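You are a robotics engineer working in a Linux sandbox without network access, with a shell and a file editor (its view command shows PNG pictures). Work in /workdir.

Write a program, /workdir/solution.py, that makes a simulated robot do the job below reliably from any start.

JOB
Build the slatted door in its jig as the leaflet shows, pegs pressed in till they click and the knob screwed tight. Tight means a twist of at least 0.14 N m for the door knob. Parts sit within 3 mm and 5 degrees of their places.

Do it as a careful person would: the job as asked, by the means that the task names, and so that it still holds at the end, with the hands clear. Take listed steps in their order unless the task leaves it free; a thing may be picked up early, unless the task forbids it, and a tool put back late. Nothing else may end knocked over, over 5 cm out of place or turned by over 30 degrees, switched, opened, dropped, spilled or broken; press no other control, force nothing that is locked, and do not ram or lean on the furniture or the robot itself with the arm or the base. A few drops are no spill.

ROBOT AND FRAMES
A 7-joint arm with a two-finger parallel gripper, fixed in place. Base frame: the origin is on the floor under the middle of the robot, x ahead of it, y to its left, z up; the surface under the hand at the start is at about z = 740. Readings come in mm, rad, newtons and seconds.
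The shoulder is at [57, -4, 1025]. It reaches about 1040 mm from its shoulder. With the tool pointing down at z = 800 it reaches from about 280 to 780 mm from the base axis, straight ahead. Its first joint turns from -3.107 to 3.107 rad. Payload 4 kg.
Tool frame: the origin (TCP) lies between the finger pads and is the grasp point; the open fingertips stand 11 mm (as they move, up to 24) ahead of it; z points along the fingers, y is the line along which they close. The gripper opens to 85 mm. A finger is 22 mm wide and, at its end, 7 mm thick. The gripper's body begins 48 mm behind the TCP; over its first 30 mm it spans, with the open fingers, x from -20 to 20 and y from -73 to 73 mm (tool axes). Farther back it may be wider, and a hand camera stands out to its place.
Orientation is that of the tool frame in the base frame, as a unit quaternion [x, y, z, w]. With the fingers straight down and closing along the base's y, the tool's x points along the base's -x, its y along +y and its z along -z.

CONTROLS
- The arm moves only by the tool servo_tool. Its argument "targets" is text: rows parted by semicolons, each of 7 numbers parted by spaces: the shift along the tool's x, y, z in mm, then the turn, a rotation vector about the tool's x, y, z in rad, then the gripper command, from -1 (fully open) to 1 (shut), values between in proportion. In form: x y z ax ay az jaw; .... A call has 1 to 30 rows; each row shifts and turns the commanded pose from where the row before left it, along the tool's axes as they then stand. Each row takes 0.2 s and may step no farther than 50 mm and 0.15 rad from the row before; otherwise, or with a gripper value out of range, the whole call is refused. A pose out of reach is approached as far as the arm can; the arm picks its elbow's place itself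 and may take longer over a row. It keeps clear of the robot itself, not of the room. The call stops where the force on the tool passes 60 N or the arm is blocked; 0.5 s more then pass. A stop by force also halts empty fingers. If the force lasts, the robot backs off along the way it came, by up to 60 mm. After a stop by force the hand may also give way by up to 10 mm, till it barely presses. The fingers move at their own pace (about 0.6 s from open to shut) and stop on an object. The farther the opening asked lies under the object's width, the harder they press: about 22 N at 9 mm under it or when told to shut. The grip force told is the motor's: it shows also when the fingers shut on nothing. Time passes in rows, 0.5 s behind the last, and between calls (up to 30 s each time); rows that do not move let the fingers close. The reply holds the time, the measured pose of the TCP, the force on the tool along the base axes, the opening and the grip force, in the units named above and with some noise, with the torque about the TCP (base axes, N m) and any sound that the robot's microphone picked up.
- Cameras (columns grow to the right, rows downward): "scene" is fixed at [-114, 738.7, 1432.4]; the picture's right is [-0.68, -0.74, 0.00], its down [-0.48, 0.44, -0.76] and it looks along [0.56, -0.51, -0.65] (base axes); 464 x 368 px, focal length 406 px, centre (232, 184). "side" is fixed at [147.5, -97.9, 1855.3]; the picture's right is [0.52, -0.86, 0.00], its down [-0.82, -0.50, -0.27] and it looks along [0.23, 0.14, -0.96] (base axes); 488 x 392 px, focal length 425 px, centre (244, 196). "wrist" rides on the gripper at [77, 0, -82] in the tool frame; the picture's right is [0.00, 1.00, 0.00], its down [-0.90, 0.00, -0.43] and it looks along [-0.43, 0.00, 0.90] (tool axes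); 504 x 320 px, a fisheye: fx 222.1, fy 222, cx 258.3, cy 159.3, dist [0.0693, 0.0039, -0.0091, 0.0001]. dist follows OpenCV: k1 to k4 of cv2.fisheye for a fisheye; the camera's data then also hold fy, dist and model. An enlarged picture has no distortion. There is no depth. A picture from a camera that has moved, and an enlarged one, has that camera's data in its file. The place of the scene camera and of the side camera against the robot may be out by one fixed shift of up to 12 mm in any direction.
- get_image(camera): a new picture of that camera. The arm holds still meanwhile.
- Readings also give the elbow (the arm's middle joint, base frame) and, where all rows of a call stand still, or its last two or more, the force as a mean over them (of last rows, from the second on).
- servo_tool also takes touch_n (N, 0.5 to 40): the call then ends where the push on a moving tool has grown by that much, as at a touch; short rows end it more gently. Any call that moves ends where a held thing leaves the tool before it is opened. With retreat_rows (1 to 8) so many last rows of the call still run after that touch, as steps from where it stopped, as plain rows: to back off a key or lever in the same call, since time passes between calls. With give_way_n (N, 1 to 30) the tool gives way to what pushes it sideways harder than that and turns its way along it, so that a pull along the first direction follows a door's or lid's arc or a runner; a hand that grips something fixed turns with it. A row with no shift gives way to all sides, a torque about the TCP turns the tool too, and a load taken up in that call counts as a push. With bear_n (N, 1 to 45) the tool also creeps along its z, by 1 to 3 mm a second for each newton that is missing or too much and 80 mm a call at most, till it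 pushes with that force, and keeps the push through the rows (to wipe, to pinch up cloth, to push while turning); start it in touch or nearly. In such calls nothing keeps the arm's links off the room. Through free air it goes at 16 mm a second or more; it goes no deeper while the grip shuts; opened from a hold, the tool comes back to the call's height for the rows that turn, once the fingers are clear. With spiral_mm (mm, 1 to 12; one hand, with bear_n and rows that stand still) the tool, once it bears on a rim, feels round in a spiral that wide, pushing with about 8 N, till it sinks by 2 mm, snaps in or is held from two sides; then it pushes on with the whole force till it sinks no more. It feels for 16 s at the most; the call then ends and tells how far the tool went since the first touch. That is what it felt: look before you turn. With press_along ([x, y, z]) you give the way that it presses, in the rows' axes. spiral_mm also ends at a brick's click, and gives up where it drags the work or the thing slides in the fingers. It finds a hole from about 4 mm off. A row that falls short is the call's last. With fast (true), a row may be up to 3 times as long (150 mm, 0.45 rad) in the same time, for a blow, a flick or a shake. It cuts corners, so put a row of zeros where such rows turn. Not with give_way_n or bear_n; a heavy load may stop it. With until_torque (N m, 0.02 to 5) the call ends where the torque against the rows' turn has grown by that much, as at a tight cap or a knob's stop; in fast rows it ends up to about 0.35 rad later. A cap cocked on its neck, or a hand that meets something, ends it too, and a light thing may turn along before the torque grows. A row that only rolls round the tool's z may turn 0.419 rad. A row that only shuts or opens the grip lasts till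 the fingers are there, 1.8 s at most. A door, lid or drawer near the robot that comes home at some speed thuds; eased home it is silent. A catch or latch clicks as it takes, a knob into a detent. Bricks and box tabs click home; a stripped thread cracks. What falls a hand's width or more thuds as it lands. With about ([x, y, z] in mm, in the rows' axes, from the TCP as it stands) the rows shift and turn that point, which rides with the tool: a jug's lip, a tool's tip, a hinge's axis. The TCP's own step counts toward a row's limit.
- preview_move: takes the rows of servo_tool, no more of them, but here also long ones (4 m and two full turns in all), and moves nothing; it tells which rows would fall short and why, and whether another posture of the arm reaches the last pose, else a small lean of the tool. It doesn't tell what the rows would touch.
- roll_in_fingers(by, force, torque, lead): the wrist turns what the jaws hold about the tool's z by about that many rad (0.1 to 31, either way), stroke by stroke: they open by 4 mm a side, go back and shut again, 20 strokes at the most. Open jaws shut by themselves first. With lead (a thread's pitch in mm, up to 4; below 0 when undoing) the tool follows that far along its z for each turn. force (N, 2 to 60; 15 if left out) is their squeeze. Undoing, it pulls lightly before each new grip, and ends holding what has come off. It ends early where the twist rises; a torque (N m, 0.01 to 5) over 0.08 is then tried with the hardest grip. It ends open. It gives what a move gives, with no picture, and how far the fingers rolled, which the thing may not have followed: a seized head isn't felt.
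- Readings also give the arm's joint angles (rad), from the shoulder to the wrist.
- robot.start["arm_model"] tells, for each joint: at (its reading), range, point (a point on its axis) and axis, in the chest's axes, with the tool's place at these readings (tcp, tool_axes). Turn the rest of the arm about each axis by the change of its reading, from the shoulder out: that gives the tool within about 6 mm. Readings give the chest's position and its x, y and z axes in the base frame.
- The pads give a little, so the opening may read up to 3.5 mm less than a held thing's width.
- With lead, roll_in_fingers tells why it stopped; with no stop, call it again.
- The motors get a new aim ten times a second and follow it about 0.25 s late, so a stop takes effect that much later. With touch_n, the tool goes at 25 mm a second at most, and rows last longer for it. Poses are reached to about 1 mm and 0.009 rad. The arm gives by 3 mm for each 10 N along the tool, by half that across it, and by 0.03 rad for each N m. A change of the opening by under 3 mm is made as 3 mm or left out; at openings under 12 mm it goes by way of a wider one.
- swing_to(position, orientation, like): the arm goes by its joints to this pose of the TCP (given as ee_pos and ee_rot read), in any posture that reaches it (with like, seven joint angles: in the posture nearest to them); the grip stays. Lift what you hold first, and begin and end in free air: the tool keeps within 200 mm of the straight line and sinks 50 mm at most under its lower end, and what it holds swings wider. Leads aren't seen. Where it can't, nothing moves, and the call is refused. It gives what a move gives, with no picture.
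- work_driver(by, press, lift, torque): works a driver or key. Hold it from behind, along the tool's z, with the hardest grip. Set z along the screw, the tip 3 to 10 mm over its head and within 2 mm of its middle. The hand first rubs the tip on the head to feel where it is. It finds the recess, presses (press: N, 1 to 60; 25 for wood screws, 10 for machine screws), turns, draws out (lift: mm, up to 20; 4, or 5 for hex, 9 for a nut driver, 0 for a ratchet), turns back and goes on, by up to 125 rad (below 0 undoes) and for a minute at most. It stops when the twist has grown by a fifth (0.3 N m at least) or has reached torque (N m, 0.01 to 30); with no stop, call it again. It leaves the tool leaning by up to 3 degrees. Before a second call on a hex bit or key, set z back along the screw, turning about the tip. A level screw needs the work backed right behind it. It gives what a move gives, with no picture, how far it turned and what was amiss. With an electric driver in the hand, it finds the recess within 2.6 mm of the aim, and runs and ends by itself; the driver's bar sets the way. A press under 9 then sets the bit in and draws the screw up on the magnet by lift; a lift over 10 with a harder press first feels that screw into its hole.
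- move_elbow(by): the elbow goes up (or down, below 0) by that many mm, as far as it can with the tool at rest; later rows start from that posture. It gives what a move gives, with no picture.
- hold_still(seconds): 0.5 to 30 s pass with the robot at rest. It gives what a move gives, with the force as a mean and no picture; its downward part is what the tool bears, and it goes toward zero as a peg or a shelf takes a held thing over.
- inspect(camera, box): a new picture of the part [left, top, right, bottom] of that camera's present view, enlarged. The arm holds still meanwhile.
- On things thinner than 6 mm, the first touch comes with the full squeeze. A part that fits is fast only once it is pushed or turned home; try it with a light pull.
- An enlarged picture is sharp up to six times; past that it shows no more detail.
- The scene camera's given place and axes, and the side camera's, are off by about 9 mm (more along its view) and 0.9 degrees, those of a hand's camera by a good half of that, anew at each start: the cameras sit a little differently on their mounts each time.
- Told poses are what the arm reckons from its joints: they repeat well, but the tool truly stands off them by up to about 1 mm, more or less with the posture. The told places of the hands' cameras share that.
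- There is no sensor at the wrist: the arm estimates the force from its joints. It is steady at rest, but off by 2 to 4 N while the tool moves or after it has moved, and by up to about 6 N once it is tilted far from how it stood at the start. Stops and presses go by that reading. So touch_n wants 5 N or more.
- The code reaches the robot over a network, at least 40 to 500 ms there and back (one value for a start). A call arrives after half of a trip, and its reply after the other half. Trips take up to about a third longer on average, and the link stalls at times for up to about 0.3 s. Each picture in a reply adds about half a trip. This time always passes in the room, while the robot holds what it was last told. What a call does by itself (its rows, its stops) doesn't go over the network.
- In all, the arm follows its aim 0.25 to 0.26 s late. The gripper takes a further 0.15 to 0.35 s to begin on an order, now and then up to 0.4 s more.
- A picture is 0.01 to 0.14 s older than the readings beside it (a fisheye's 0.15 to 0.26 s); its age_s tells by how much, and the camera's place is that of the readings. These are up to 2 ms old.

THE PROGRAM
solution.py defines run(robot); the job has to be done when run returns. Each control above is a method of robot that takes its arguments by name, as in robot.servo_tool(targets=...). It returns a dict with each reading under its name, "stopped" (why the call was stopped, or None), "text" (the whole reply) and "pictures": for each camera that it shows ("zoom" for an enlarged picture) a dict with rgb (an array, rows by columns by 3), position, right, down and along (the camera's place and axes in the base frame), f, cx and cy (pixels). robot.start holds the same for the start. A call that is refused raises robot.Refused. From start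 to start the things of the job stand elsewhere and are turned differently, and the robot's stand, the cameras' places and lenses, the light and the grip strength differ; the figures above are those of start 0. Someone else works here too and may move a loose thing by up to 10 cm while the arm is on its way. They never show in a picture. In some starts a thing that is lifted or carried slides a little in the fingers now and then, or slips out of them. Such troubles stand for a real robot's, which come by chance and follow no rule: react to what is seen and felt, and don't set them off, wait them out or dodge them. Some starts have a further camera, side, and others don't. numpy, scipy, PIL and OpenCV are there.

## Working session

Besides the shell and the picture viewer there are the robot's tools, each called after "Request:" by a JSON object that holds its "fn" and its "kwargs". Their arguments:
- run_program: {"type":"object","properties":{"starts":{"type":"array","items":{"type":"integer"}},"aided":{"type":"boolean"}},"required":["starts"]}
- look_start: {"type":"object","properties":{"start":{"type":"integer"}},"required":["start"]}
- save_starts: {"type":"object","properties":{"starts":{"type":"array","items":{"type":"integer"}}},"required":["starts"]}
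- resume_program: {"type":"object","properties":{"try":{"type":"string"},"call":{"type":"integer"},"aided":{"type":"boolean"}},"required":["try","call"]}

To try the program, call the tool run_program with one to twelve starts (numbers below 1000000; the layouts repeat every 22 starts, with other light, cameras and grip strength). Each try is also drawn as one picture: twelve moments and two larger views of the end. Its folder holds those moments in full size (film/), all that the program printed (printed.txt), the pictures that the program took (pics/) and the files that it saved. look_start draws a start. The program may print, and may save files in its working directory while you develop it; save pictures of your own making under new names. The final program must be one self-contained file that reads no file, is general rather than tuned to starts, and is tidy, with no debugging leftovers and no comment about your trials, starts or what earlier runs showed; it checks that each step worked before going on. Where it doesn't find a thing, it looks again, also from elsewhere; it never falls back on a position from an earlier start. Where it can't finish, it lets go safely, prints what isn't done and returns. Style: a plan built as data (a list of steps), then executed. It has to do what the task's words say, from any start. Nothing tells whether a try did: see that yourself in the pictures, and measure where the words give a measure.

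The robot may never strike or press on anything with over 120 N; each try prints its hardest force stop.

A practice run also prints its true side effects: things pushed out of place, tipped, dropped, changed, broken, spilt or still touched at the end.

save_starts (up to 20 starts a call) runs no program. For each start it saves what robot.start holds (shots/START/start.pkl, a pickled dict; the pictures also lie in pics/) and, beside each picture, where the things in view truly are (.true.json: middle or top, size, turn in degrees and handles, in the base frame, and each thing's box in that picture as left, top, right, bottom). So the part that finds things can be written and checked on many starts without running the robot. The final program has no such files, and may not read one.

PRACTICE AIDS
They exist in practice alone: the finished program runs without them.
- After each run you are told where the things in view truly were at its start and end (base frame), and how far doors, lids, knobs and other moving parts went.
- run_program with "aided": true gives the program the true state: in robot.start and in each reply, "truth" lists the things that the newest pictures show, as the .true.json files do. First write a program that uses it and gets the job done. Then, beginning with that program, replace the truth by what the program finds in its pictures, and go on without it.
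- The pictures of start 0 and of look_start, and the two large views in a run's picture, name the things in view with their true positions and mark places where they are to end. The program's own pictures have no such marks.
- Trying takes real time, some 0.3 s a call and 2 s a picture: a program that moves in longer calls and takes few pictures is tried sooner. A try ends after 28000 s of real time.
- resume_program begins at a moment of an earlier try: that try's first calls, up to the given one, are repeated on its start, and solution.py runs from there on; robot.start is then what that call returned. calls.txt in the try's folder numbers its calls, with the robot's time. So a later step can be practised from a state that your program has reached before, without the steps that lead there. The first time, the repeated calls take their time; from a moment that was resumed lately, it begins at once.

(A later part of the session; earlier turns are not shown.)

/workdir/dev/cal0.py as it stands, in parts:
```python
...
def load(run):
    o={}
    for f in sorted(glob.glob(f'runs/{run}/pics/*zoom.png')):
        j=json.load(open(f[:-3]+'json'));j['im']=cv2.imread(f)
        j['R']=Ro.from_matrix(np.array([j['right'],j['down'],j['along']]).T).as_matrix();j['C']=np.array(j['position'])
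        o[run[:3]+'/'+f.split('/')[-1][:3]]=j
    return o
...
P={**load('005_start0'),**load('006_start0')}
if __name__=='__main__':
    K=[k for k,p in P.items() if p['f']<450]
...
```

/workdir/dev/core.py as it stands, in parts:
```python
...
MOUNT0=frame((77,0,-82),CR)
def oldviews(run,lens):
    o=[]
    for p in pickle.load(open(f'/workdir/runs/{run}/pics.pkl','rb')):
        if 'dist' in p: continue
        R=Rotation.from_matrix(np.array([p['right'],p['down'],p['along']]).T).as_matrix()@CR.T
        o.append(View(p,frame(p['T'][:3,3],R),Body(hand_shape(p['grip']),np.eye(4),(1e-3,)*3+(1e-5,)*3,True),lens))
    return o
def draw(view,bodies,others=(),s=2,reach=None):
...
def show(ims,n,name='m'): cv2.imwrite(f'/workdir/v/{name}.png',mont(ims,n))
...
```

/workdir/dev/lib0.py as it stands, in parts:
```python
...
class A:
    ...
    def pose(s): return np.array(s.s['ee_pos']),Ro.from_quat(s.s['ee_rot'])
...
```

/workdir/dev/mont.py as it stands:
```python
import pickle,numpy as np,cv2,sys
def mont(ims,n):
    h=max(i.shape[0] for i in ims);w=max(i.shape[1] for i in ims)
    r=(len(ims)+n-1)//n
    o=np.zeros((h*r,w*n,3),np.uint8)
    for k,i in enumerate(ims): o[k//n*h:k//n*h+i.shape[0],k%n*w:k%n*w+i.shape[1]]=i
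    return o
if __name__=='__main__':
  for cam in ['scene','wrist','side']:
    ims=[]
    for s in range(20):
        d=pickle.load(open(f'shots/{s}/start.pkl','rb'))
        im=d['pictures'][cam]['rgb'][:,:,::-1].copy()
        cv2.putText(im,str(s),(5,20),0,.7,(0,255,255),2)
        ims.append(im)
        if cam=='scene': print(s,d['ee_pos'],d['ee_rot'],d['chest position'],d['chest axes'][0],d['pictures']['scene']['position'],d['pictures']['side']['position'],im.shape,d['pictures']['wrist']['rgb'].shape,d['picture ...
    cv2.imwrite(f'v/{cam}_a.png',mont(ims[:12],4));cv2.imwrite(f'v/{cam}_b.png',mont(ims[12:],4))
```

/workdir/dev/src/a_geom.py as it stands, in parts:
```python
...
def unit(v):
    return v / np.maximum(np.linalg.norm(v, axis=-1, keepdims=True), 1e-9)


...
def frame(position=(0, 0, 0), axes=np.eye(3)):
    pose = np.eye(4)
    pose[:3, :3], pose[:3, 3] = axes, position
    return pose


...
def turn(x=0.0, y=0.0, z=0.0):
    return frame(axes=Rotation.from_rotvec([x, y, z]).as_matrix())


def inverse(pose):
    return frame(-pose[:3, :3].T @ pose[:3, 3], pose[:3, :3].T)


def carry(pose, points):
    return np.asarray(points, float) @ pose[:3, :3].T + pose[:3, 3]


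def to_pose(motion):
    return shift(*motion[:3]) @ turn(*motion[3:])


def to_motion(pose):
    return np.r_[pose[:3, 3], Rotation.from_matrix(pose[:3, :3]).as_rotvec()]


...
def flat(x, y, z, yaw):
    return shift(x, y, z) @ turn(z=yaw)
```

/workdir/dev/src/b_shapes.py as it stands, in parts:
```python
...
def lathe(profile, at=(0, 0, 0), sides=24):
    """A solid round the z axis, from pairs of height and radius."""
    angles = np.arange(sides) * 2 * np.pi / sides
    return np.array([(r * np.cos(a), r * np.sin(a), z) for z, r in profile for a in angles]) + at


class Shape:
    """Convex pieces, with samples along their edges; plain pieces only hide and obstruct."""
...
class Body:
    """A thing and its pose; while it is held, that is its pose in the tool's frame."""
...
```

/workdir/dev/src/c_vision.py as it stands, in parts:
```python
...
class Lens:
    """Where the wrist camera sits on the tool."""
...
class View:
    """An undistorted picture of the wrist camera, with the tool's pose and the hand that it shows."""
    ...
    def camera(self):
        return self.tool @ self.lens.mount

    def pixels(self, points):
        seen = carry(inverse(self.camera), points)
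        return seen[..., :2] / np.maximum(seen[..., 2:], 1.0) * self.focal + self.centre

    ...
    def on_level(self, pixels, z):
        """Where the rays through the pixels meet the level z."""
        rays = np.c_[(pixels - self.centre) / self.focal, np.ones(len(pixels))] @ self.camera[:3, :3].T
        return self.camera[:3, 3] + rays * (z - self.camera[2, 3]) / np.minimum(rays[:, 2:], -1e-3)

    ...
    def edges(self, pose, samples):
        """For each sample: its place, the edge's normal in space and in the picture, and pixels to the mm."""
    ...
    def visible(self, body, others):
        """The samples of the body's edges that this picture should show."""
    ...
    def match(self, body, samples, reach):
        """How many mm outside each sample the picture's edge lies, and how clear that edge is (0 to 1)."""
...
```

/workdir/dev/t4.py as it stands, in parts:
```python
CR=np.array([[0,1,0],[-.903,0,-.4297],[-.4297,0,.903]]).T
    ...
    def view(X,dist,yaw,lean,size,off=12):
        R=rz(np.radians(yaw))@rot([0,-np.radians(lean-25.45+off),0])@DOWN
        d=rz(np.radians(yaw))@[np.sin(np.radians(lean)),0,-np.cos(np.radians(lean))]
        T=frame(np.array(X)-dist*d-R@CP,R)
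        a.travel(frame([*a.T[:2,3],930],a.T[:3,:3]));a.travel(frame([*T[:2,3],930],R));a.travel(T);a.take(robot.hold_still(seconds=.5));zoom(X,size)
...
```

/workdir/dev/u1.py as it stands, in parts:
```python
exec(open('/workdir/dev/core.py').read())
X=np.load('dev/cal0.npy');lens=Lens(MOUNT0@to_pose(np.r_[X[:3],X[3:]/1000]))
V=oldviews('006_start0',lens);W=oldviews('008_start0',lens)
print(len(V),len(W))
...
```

View /workdir/v/m.png

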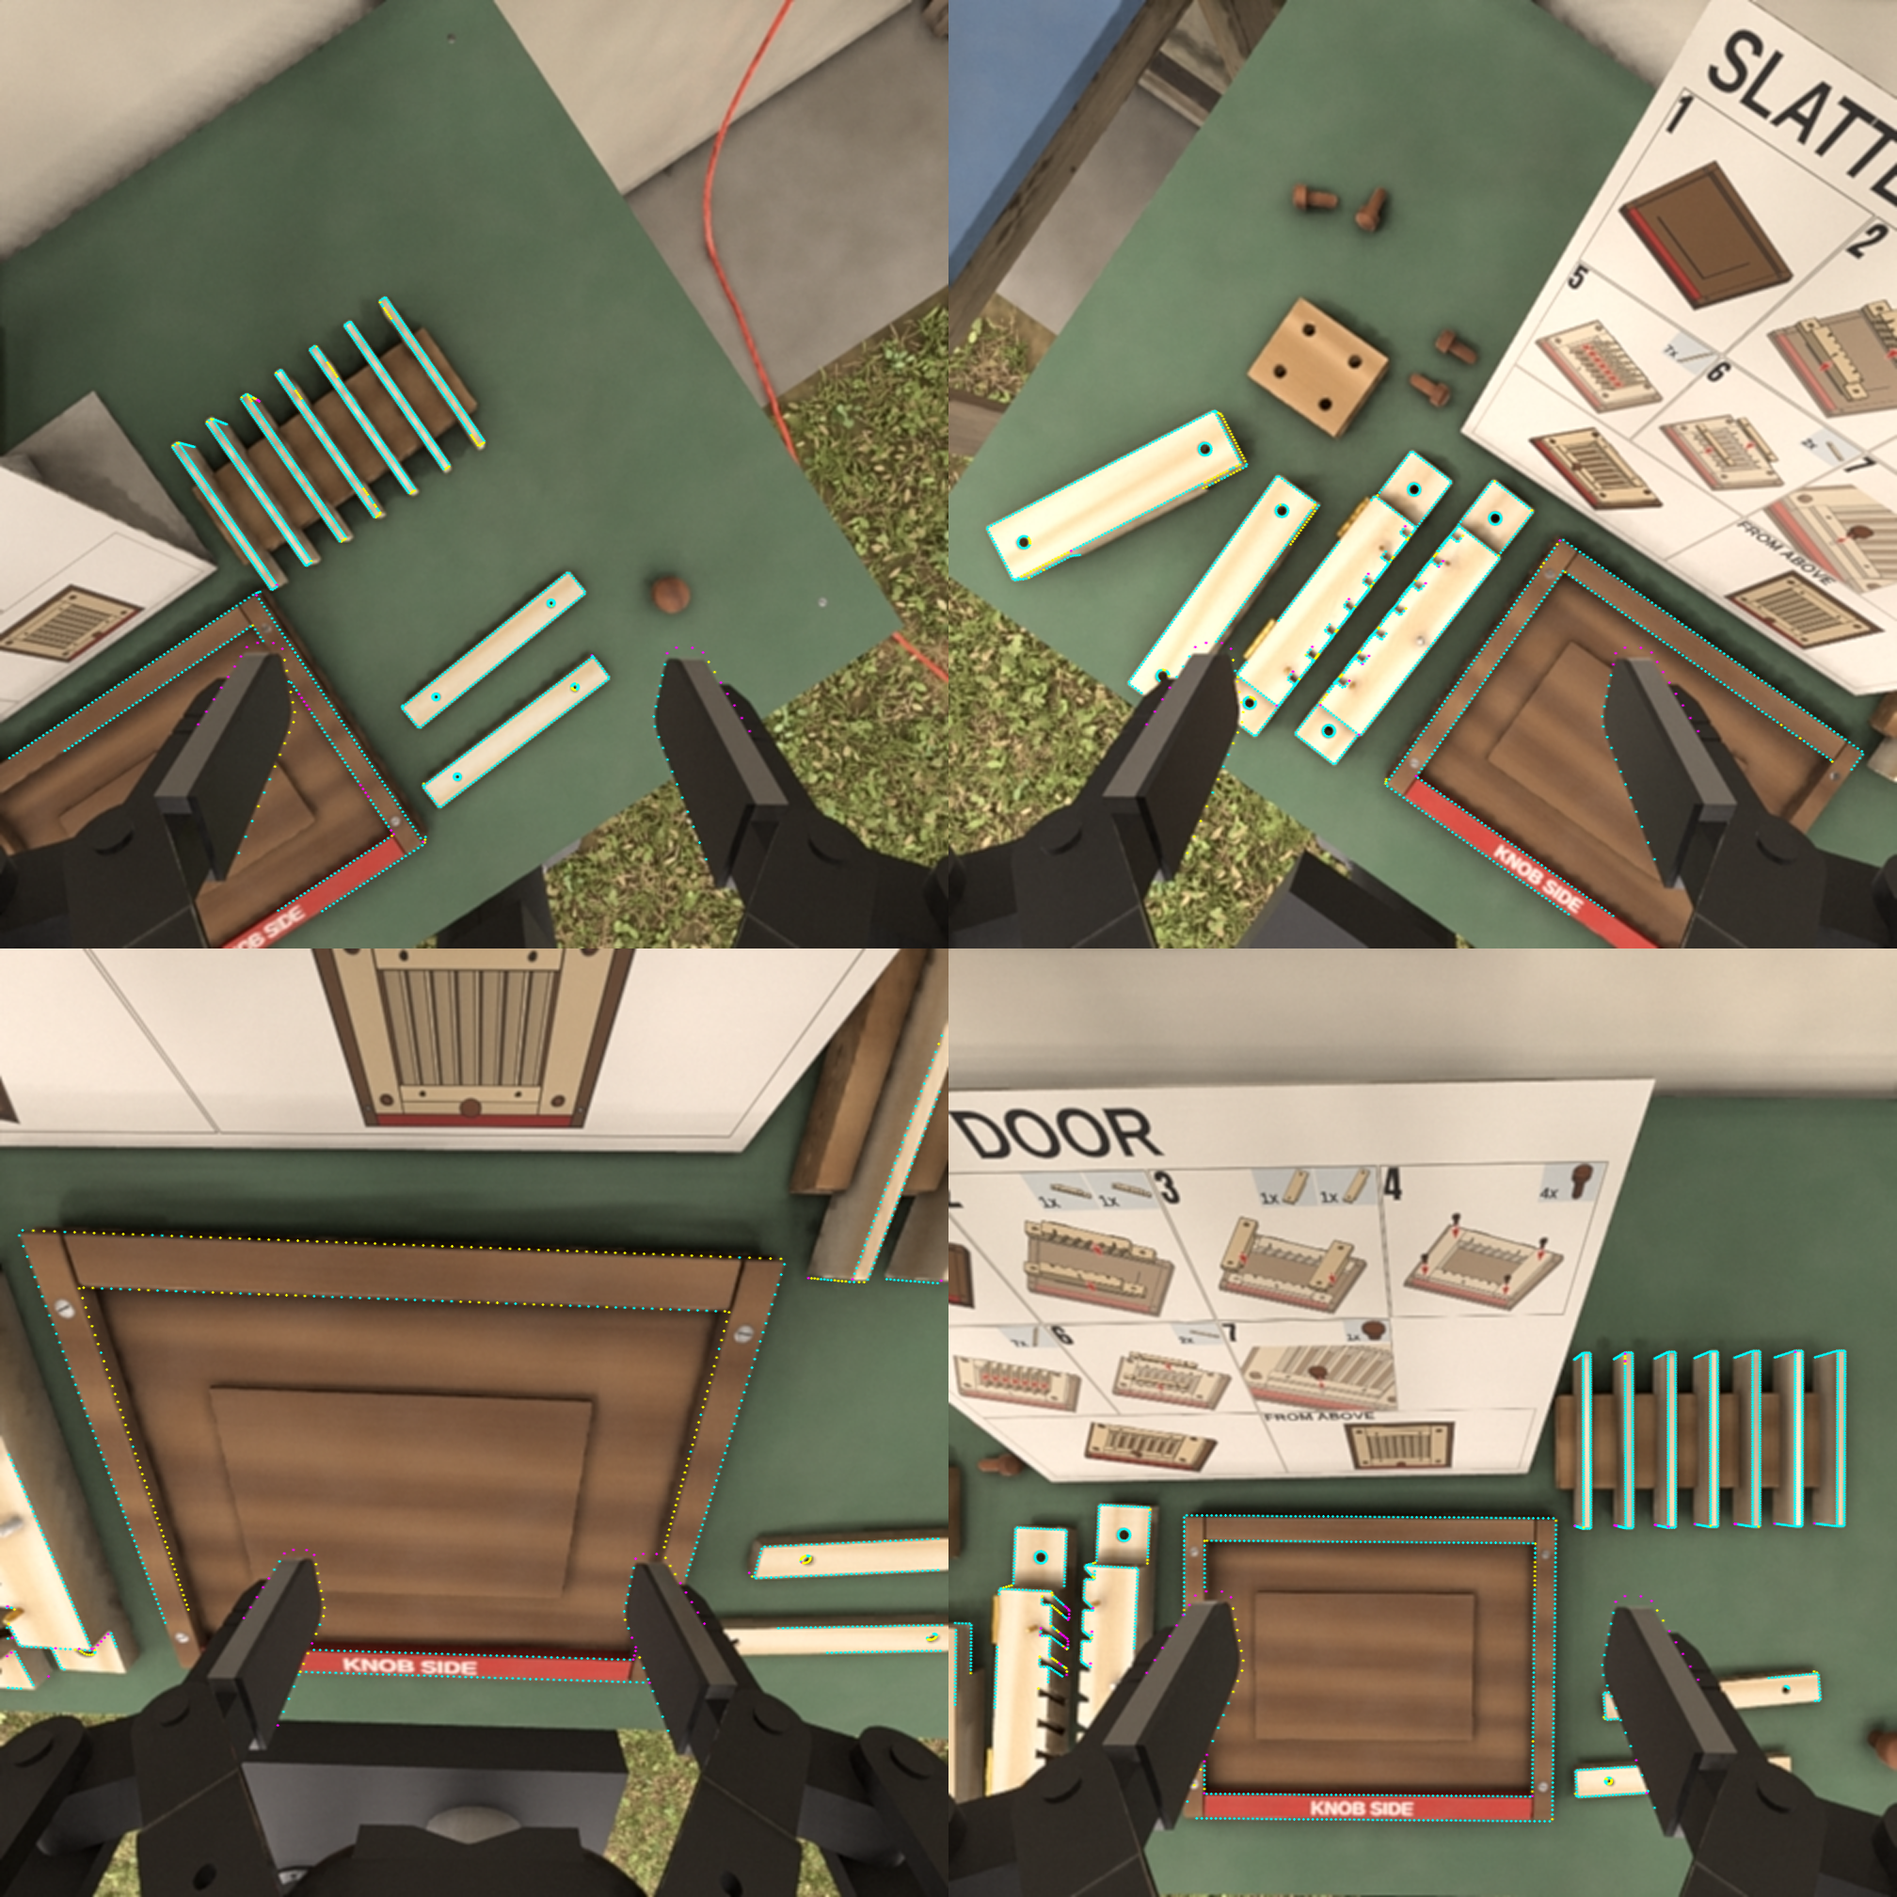

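```bash
cd /workdir && cat > dev/u2.py <<'E'
exec(open('/workdir/dev/core.py').read())
X=np.load('dev/cal0.npy');lens=Lens(MOUNT0@to_pose(np.r_[X[:3],X[3:]/1000]))
V=oldviews('006_start0',lens);W=oldviews('008_start0',lens)
def ortho(view,T,ur,vr,s=5,grid=10,gain=1):
    U,Vv=np.meshgrid(np.arange(ur[0],ur[1],1/s),np.arange(vr[0],vr[1],1/s))
    m=view.pixels(carry(T,np.dstack([U,Vv,0*U]))).astype(np.float32)
    im=(cv2.remap(view.rgb[:,:,::-1].copy(),m,None,cv2.INTER_CUBIC)*gain).clip(0,255).astype(np.uint8)
    for a in range(int(np.ceil(ur[0]/grid))*grid,ur[1],grid):
        x=int((a-ur[0])*s);im[::4,x]=(255,255,0);cv2.putText(im,str(a),(x+2,10),0,.35,(0,255,255))
    for a in range(int(np.ceil(vr[0]/grid))*grid,vr[1],grid):
        y=int((a-vr[0])*s);im[y,::4]=(255,255,0);cv2.putText(im,str(a),(2,y-2),0,.35,(0,255,255))
    return im
if __name__=='__main__':
  ims=[]
  for v,w in ((V[11],85.2),(V[12],64)):
    for s in(-1,1):
        T=v.tool@frame((0,s*w/2,0),np.array([[1,0,0],[0,0,1],[0,-1,0.]]).T)
        ims.append(ortho(v,T,(-15,15),(-30,20),10,5,2.2))
    for s in(-1,1):
        T=v.tool@frame((11,s*w/2,0),np.array([[0,s,0],[0,0,1],[1,0,0.]]).T)
        ims.append(ortho(v,T,(-10,20),(-30,20),10,5,2.2))
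  show(ims,4)
  show([(np.vstack([v.rgb[:,:,::-1]])*1.8).clip(0,255).astype(np.uint8) for v in (V[11],V[13],V[15],V[16])],4,'m1')
E
python3 dev/u2.py
```

```text
(no output)
```

View /workdir/v/m.png

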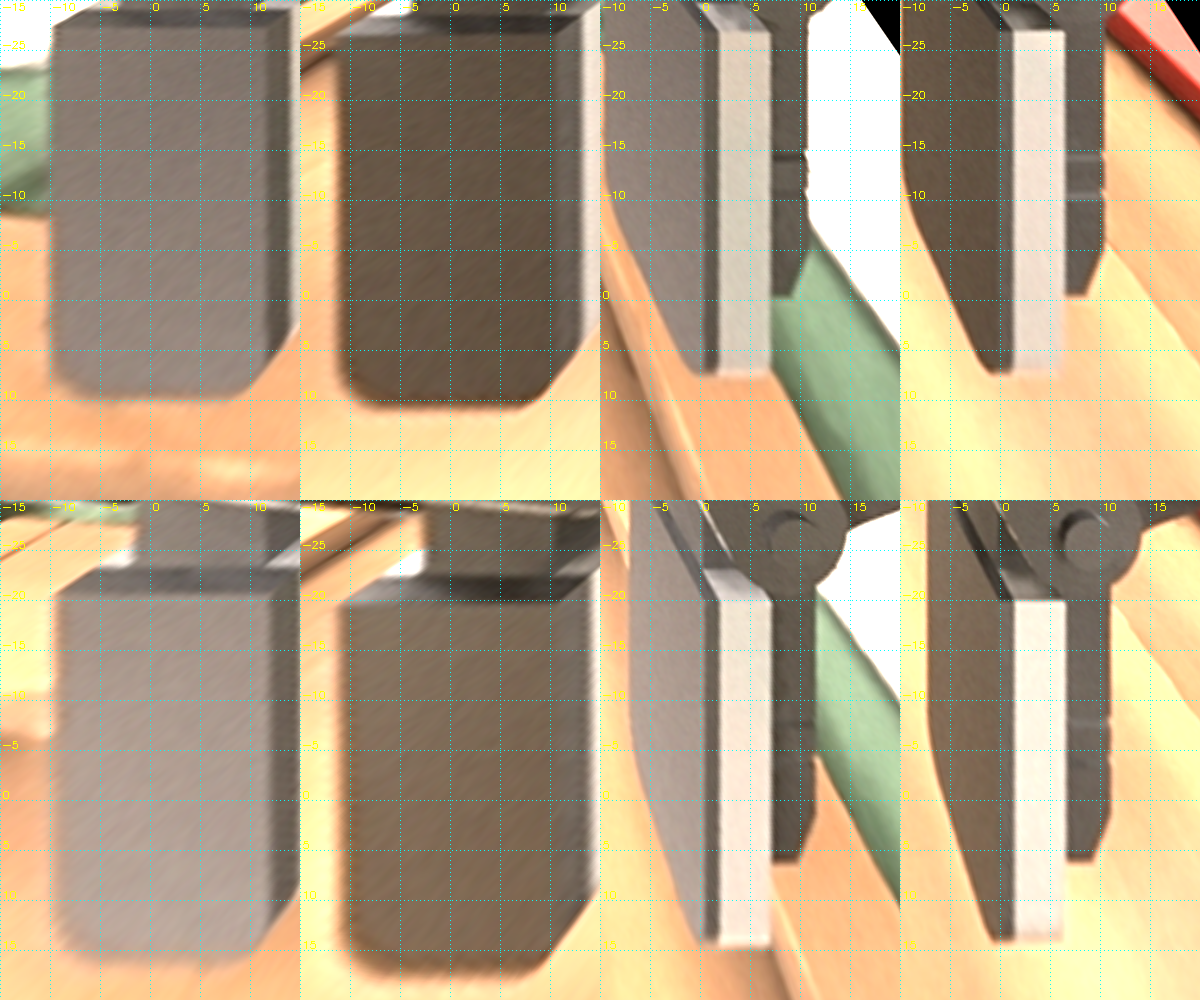

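View /workdir/v/m1.png

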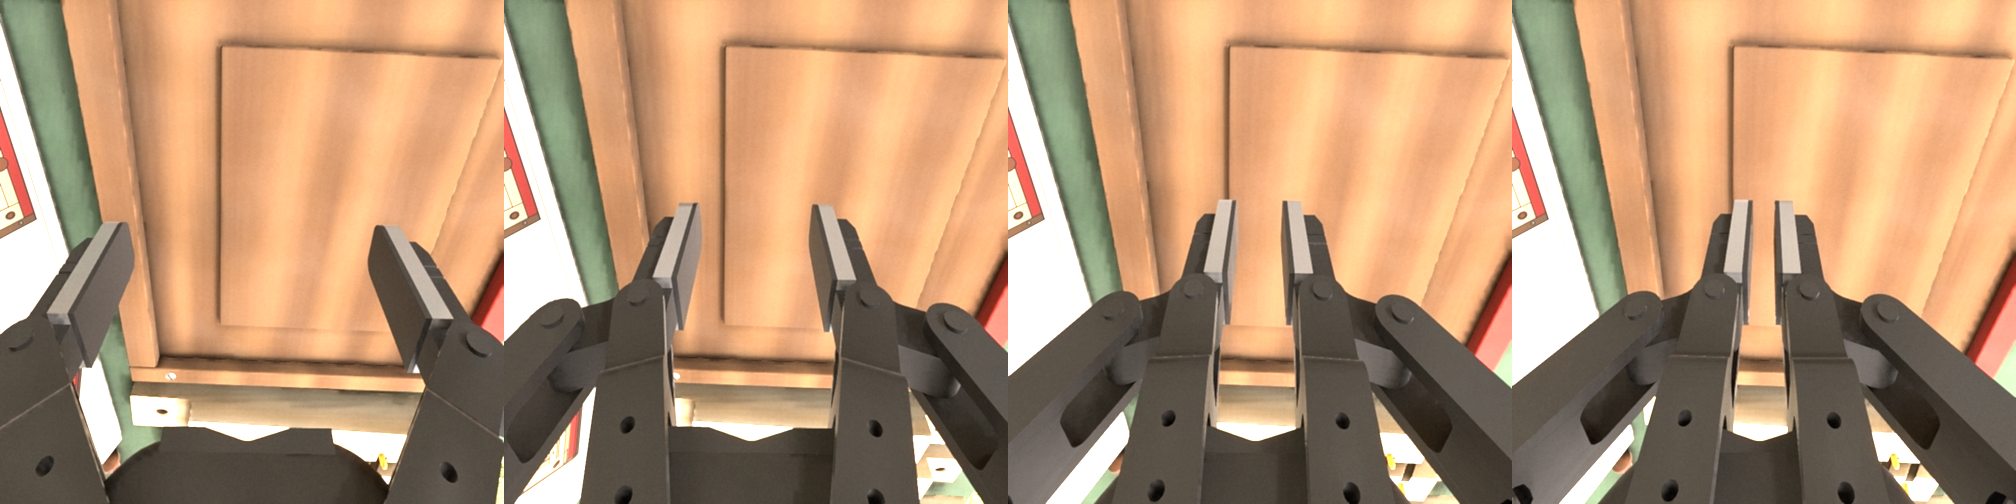

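```bash
cd /workdir && cat > dev/dims.py <<'E'
exec(open('/workdir/dev/u2.py').read().split("if __name__")[0])
def faces(views,body,others=(),reach=1.5,sym=()):
    """regress the offsets of the body's faces, with a free pose per view"""
    E=body.shape.edges;keys={};rows=[]
    for vi,v in enumerate(views):
        sm=v.visible(body,others)
        if len(sm.points)<10: continue
        off,cl=v.match(body,sm,reach);P,ac,_,sc=v.edges(body.at(v.tool),sm);T=body.at(v.tool)
        for p,o,c,a,X,s,w in zip(sm.points,off,cl,ac,P,sc,sm.weight):
            e=E[np.argmin(((E[:,0]-p)**2).sum(1))]
            M=np.linalg.inv(np.array([e[2],e[3],e[1]]));al=a@T[:3,:3]
            r={}
            for k in (0,1):
                key=(tuple(e[2+k].round(2)+0),round(e[2+k]@p,1));r[keys.setdefault(key,len(keys))]=al@M[:,k]
            rows.append((vi,r,np.r_[a,np.cross(X-v.camera[:3,3],a)],o,c*w/((.8/s)**2+.09)))
    n=len(keys);A=np.zeros((len(rows),n+6*len(views)));y=np.array([r[3] for r in rows]);w0=np.array([r[4] for r in rows])
    for i,(vi,r,j,o,w) in enumerate(rows):
        for k,x in r.items():A[i,k]=x
        A[i,n+6*vi:n+6*vi+6]=j
    pri=np.r_[[3.]*n,[.3,.3,.3,.001,.001,.001]*len(views)]**-2;x=np.zeros(A.shape[1])
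    for it in range(12):
        w=w0/(1+((y-A@x)/max(.3,1.5-.2*it))**2)**2;H=A.T@(A*w[:,None])+np.diag(pri);x=np.linalg.solve(H,A.T@(w*y))
    sd=np.sqrt(np.diag(np.linalg.inv(H)))
    for k,i in sorted(keys.items()): print([float(a) for a in k[0]],k[1],'-> %.2f +- %.2f'%(k[1]+x[i],sd[i]))
def tri(obs):
    A=0;b=0
    for v,px in obs:
        d=unit(v.camera[:3,:3]@np.r_[(np.array(px)-v.centre)/v.focal,1]);M=np.eye(3)-np.outer(d,d);A=A+M;b=b+M@v.camera[:3,3]
    X=np.linalg.solve(A,b);return X,[np.linalg.norm(v.pixels(X)-px).round(1) for v,px in obs]
E
cat > dev/u3.py <<'E'
exec(open('/workdir/dev/dims.py').read())
B=[Body(KNOB_STILE,flat(430,265,740,np.radians(-3))),Body(HINGE_STILE,flat(410,337,740,np.radians(-2))),Body(NARROW_RAIL,flat(359,413,740,np.radians(-1))),Body(WIDE_RAIL,flat(374,535,740,np.radians(-28))),
Body(STRIP,flat(407,-256,740,np.radians(-88))),Body(STRIP,flat(335,-232,740,np.radians(-88))),Body(JIG,flat(431.7,45,750,-np.pi/2),(20,20,5,.001,.001,.1))]
B+=[Body(SLAT,flat(631,-135-35*i,762,0)) for i in range(7)]
A=V[:12]+W[:21]
fit(V[:5],B,reaches=(8,4,2));m0=lens.mount
fit(A,B,reaches=(3,2,1,.7),calibrate=True);print(to_motion(inverse(MOUNT0)@m0)*[1,1,1,1e3,1e3,1e3],to_motion(inverse(MOUNT0)@lens.mount)*[1,1,1,1e3,1e3,1e3])
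for b in B[:8]: print(pp(b.pose))
faces(A,B[6],B,2.5)
pickle.dump((lens.mount,[v.tool for v in A],[b.pose for b in B]),open('dev/s0.pkl','wb'))
J=B[6].pose
show([ortho(V[2],frame((0,0,760)),(520,760),(330,600),3,10),ortho(V[3],frame((0,0,760)),(520,760),(330,600),3,10),ortho(V[4],frame((0,0,760)),(520,760),(330,600),3,10)][1:]+[cv2.resize(V[i].rgb[:,:,::-1].astype(np.uint8),None,fx=1.6,fy=1.6) for i in (1,)],3)
E
python3 dev/u3.py
```

```text
[  0.37  -6.56  -2.52 -12.51  -4.39 -10.48] [  0.6   -6.38  -2.4  -11.72  -4.79 -10.36]
429.73 265.16 739.97 | tilt -0.3 2.4 mrad yaw -2.69
409.37 336.97 739.92 | tilt 0.8 0.7 mrad yaw -2.38
358.47 413.31 740.20 | tilt -0.5 -0.0 mrad yaw -0.76
373.33 535.53 740.77 | tilt -0.3 0.0 mrad yaw -27.78
406.84 -256.23 739.81 | tilt -1.1 0.6 mrad yaw -84.28
334.87 -232.30 739.63 | tilt -1.9 1.7 mrad yaw -85.99
432.41 45.04 748.87 | tilt -0.9 1.1 mrad yaw -89.94
630.06 -134.61 761.84 | tilt -0.1 0.0 mrad yaw 0.93
[-1.0, 0.0, 0.0] -141.5 -> -141.68 +- 0.17
[-1.0, 0.0, 0.0] 159.0 -> 158.85 +- 0.19
[0.0, -1.0, 0.0] -109.5 -> -110.08 +- 0.12
[0.0, -1.0, 0.0] 131.0 -> 129.65 +- 0.17
[0.0, 0.0, 1.0] 12.0 -> 12.57 +- 0.14
[0.0, 1.0, 0.0] -109.5 -> -109.84 +- 0.16
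[0.0, 1.0, 0.0] 131.0 -> 130.34 +- 0.12
[1.0, 0.0, 0.0] -141.5 -> -142.20 +- 0.19
[1.0, 0.0, 0.0] 159.0 -> 158.64 +- 0.17
```

View /workdir/v/m.png

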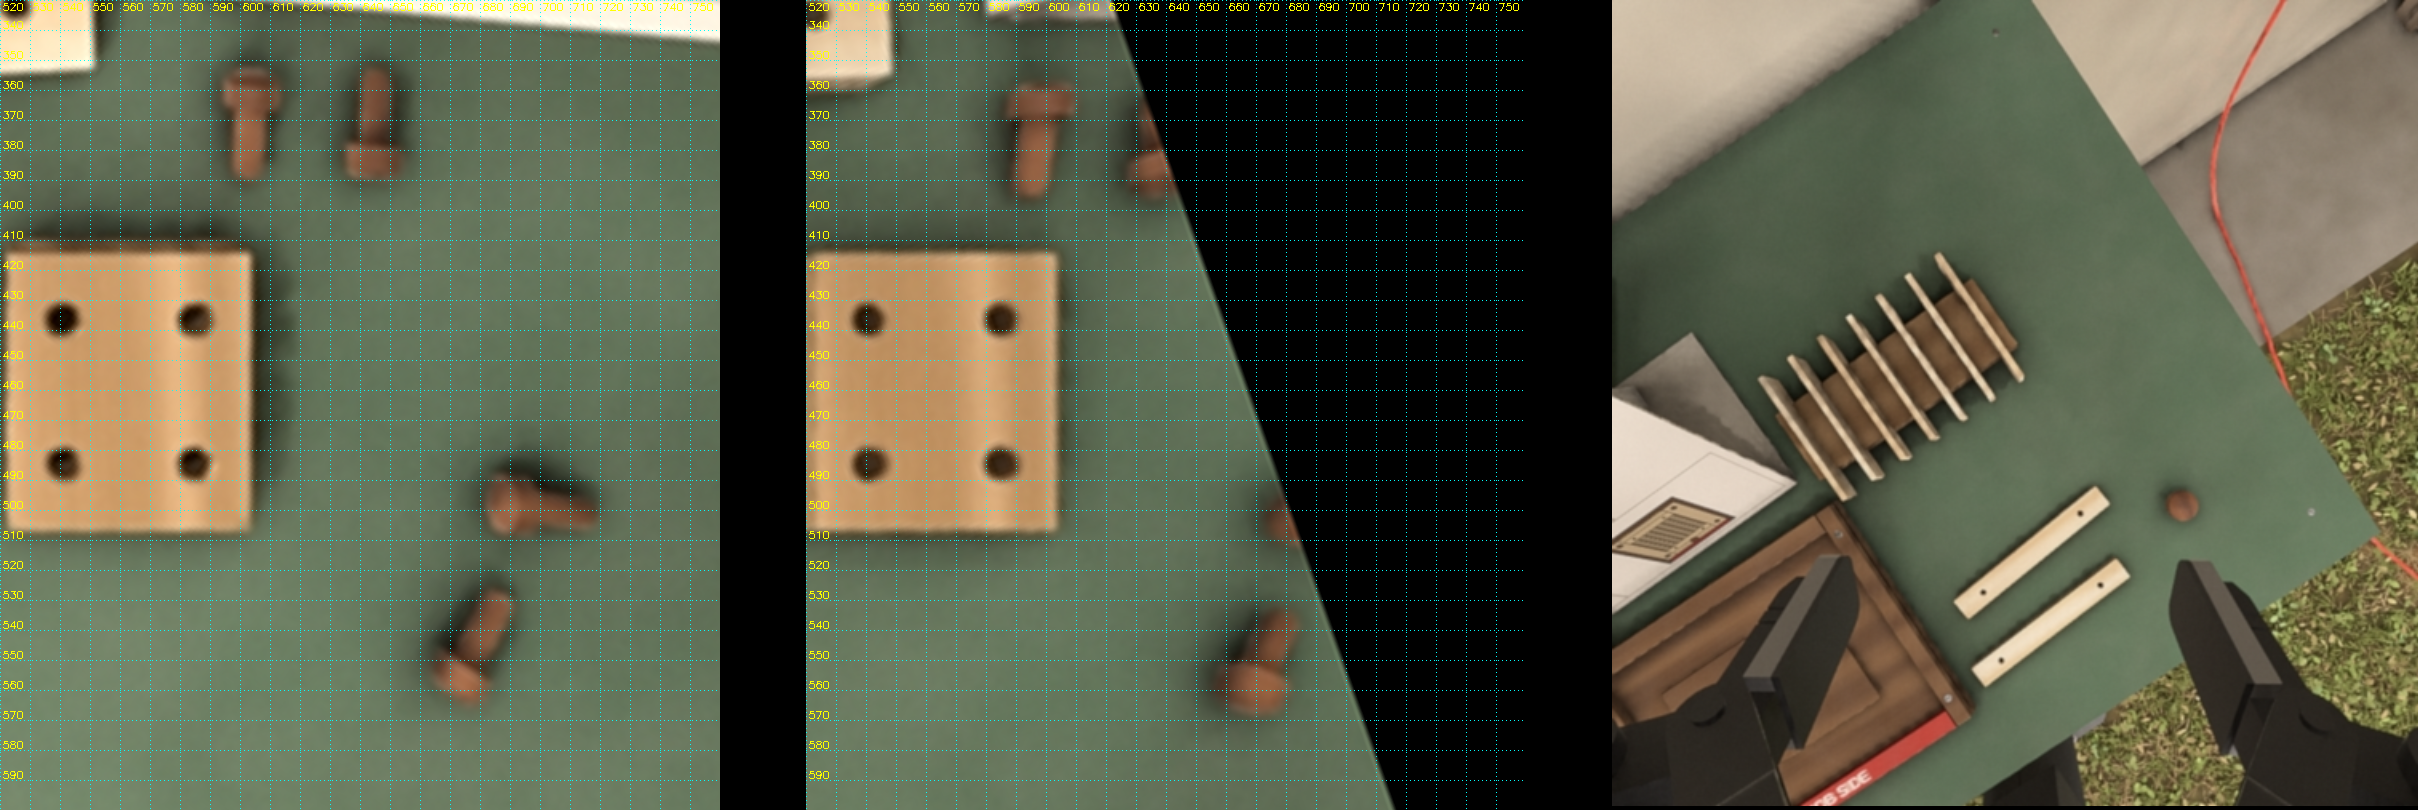

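```bash
cd /workdir && cat > dev/u4.py <<'E'
exec(open('/workdir/dev/dims.py').read())
A=V[:12]+W[:21];lens.mount,TT,PP=pickle.load(open('dev/s0.pkl','rb'))
for v,t in zip(A,TT): v.tool=t
L=lambda v,p:v.on_level(np.array([p])-.5,740)[0]
br,bb,br2,bl,bl2=L(V[1],(115.6,301.9)),L(V[1],(50,208)),L(V[2],(308.3,277.5)),L(V[2],(55.3,282.7)),L(V[3],(272.8,229.5))
print(br,bb,br2,bl,bl2,np.linalg.norm(br2-bl2),np.linalg.norm(bb-br))
u=unit(br2-bl2);C=V[2].camera[:3,3];d=L(V[2],(375.6,69.4))-C;top=C+d*((br2-C)@u)/(d@u);print(top,top-br2,np.linalg.norm(top-br2))
import cal0
def v5(k):
    j=cal0.P[k];R=j['R']@CR.T
    return View(dict(rgb=j['im'][:,:,::-1],f=j['f'],cx=j['cx'],cy=j['cy']),frame(j['C']-R@[77,0,-82],R),V[0].hand,lens)
print([k for k in cal0.P if k<'006'])
kn=Body(KNOB,flat(335,-410,740,0));fit([V[1]],[kn],reaches=(20,10,5,2));print(pp(kn.pose));fit([W[18],W[19],V[1]],[kn],reaches=(4,2,2));print(pp(kn.pose))
C=W[18].camera[:3,3]-kn.pose[:3,3];az=np.arctan2(C[1],C[0])
T=kn.pose@turn(z=az+np.pi/2)@turn(x=-np.pi/2)
p1,p2=v5('005/049'),v5('005/050')
pg=[Body(PEG,flat(648,383,740,-np.pi/2)@PEG.rest),Body(PEG,flat(605,362,740,np.pi/2)@PEG.rest)]
for b in pg:b.play=(20,20,2,.1,.1,.3)
fit([V[3],V[4],p1,p2],pg,reaches=(4,2,1,1))
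for b in pg: print(pp(b.pose),b.pose[:3,2])
show([draw(W[18],[kn],s=1.5),draw(W[19],[kn],s=1.5),draw(p1,pg,s=1.5),draw(p2,pg,s=1.5)],2)
E
python3 dev/u4.py
```

```text
[604.33 -88.74 740.  ] [797.83 -85.1  740.  ] [604.47 -94.05 740.  ] [591.66 331.8  740.  ] [592.6  327.82 740.  ] 422.0403640925548 193.5436890690206
[757.34 -89.75 999.78] [152.87   4.3  259.78] 301.4546675204605
['005/002', '005/003', '005/008', '005/012', '005/015', '005/018', '005/023', '005/024', '005/025', '005/029', '005/035', '005/036', '005/037', '005/040', '005/045', '005/049', '005/050', '005/055', '005/058', '005/062']
364.25 -411.45 739.95 | tilt 0.0 0.0 mrad yaw -0.65
366.47 -411.48 740.98 | tilt -0.8 0.5 mrad yaw -3.72
647.14 384.62 748.77 | tilt 997.9 24.5 mrad yaw -110.79 [-0.021  0.998  0.061]
604.92 361.17 749.62 | tilt 996.0 -15.0 mrad yaw 102.40 [ 0.047 -0.995  0.088]
```

View /workdir/v/m.png

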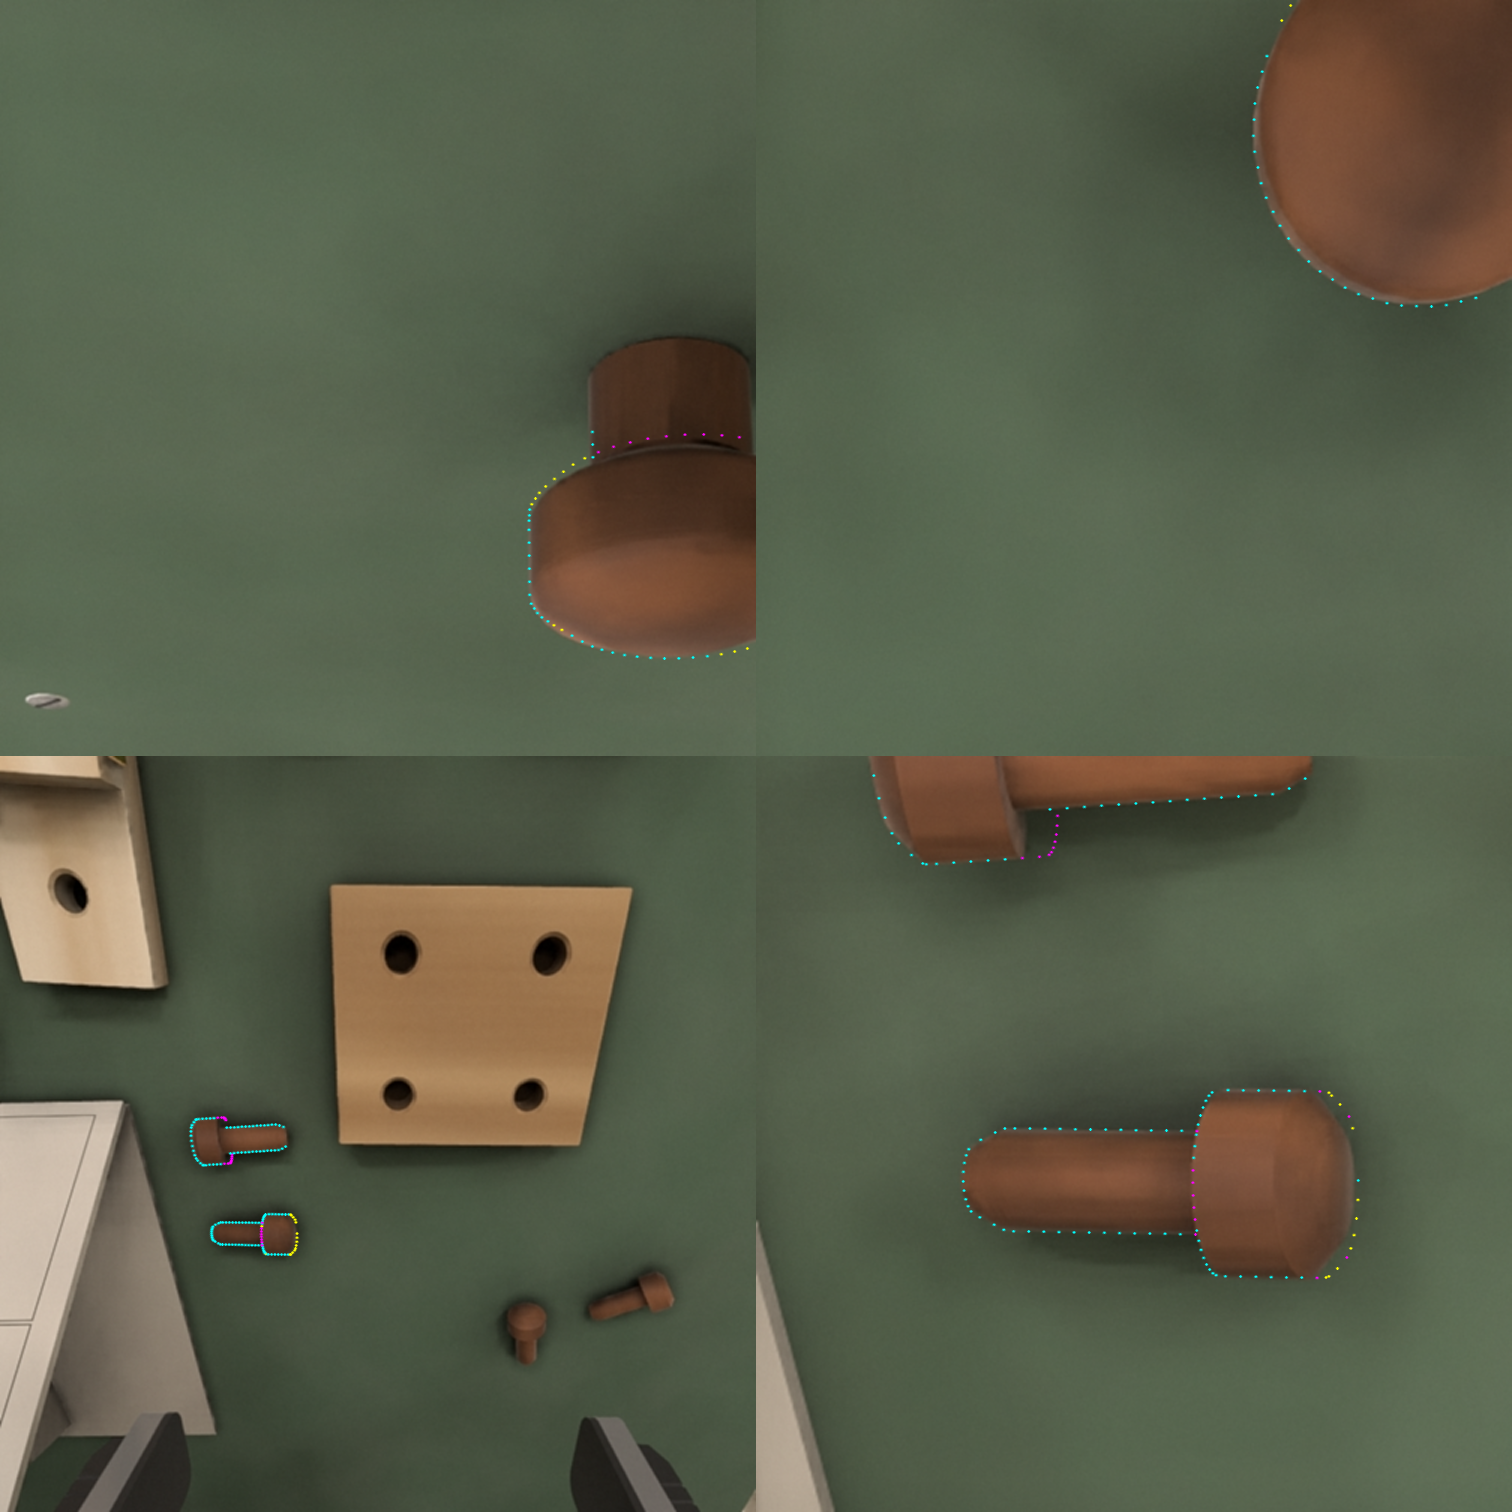

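```bash
cd /workdir && cat > dev/u5.py <<'E'
exec(open('/workdir/dev/u4.py').read().split("print([k for")[0].replace('print(','(lambda *a:0)('))
p1,p2=v5('005/049'),v5('005/050')
def pegs(t):
    h,d1,r1,d2,r2,top,L,ch,rt=t
    return Shape([lathe(((-4,9),(h-4,9),(h-4+d1,r1),(h-4+d2,r2),(h-4+top,.5))),lathe(((-4-L,rt),(-4-L+ch,5),(-4,5)))],tone=WALNUT,spacing=1.5)
def knobs(t):
    n,rn,R,h,d1,r1,d2,r2,top=t
    return Shape([lathe(((0,rn),(n,rn))),lathe(((n,R),(n+h,R),(n+h+d1,r1),(n+h+d2,r2),(n+h+top,.5)))],tone=WALNUT,spacing=1.5)
def cost(mk,t,bs,views):
    s=mk(t);c=0;n=0
    for b in bs:b.shape=s
    for v in views:
        for b in bs:
            c0=Body(s,b.pose,b.play)
            sm=v.visible(c0,[])
            if len(sm.points)<10: continue
            fit([v],[c0],reaches=(1.5,))
            o,cl=v.match(c0,sm,1.5);k=cl>.3;c+=np.minimum(o[k]**2,.6).sum();n+=k.sum()
    return c/n
def opt(mk,t,bs,views,free):
    t=np.array(t,float)
    for b in bs:b.shape=mk(t)
    fit(views,bs,reaches=(3,1.5));best=cost(mk,t,bs,views)
    for st in (.6,.6,.3,.15):
        for i in free:
            for d in (st,-st):
                u=t.copy();u[i]+=d;c=cost(mk,u,bs,views)
                if c<best: best,t=c,u;break
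        for b in bs:b.shape=mk(t)
        fit(views,bs,reaches=(1.5,));best=cost(mk,t,bs,views);print(t,best**.5)
pg=[Body(PEG,flat(647,383,749.5,-np.pi/2)@turn(y=-1.39),(3,3,.5,.02,.02,.1)),Body(PEG,flat(605,363,749.5,np.pi/2)@turn(y=-1.39),(3,3,.5,.02,.02,.1))]
opt(pegs,[8,2,7,3.3,4,4,24,2.5,3.5],pg,[p1,p2],range(9))
for b in pg: print(pp(b.pose))
kn=Body(KNOB,flat(366.4,-411.5,740,0),(3,3,.3,.002,.002,.01))
opt(knobs,[14,9,16,8.4,1.8,12.5,3,7,3.6],[kn],[W[18],W[19]],range(9));print(pp(kn.pose))
show([draw(W[18],[kn],s=1.2),draw(p2,pg,s=1.2)],2)
E
python3 dev/u5.py; python3 - <<'E'
import json,glob
for s in range(3):
  for t in json.load(open(f'/workdir/shots/{s}/pics/000_side.true.json'))['things']:
    if 'peg' in t['name']: print(t)
E
```

```text
[ 8.6  2.   7.   3.3  4.6  4.  24.6  3.1  3.5] 0.1663430239689274
[ 8.   2.   7.6  3.3  5.2  4.  24.6  3.1  3.5] 0.1463925028938686
[ 8.   1.7  7.6  3.3  5.2  4.  24.9  3.4  3.5] 0.1364069262307267
[ 8.    1.7   7.6   3.15  5.35  4.   25.05  3.4   3.5 ] 0.13177206400437272
646.01 383.38 749.71 | tilt 991.6 12.5 mrad yaw -92.42
604.10 361.55 750.25 | tilt 984.0 -2.2 mrad yaw 91.59
[14.6  9.6 16.   9.   1.2 11.9  2.4  7.6  4.2] 0.100118868434561
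[15.2  9.6 16.   9.   1.2 12.5  3.   7.   4.8] 0.09647666969623109
[15.5  9.6 16.   9.   0.9 12.8  2.7  7.3  5.1] 0.09522627385330738
[15.65  9.6  16.    9.    1.05 12.95  2.85  7.45  5.25] 0.09273354682740455
367.43 -411.39 740.24 | tilt 0.7 -0.8 mrad yaw 0.16
{'name': 'walnut peg', 'centre': [706.0, 504.0, 747.0], 'size': [18.0, 18.0, 36.0], 'yaw': 60.0, 'tilt': 80, 'foot_top_z': [734.0, 761.0], 'box': [165, 36, 174, 47]}
{'name': 'walnut peg', 'centre': [683.0, 550.0, 747.0], 'size': [18.0, 18.0, 36.0], 'yaw': -8.0, 'tilt': 80, 'foot_top_z': [734.0, 761.0], 'box': [147, 36, 159, 42]}
{'name': 'walnut peg', 'centre': [648.0, 373.0, 747.0], 'size': [18.0, 18.0, 36.0], 'yaw': -135.0, 'tilt': 80, 'foot_top_z': [734.0, 761.0], 'box': [190, 70, 202, 79]}
{'name': 'walnut peg', 'centre': [594.0, 186.0, 747.0], 'size': [18.0, 18.0, 36.0], 'yaw': 136.0, 'tilt': 80, 'foot_top_z': [734.0, 761.0], 'box': [210, 92, 219, 103]}
{'name': 'walnut peg', 'centre': [593.0, 221.0, 747.0], 'size': [18.0, 18.0, 36.0], 'yaw': 135.0, 'tilt': 80, 'foot_top_z': [734.0, 761.0], 'box': [202, 85, 211, 96]}
{'name': 'walnut peg', 'centre': [652.0, 389.0, 747.0], 'size': [18.0, 18.0, 36.0], 'yaw': 157.0, 'tilt': 80, 'foot_top_z': [734.0, 761.0], 'box': [178, 46, 188, 53]}
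{'name': 'walnut peg', 'centre': [796.0, 214.0, 747.0], 'size': [18.0, 18.0, 36.0], 'yaw': 26.0, 'tilt': 80, 'foot_top_z': [734.0, 761.0], 'box': [199, 41, 211, 50]}
{'name': 'walnut peg', 'centre': [681.0, 3.0, 747.0], 'size': [18.0, 18.0, 36.0], 'yaw': -112.0, 'tilt': 80, 'foot_top_z': [734.0, 761.0], 'box': [240, 105, 253, 111]}
{'name': 'walnut peg', 'centre': [724.0, 84.0, 747.0], 'size': [18.0, 18.0, 36.0], 'yaw': 125.0, 'tilt': 80, 'foot_top_z': [734.0, 761.0], 'box': [226, 77, 236, 90]}
```

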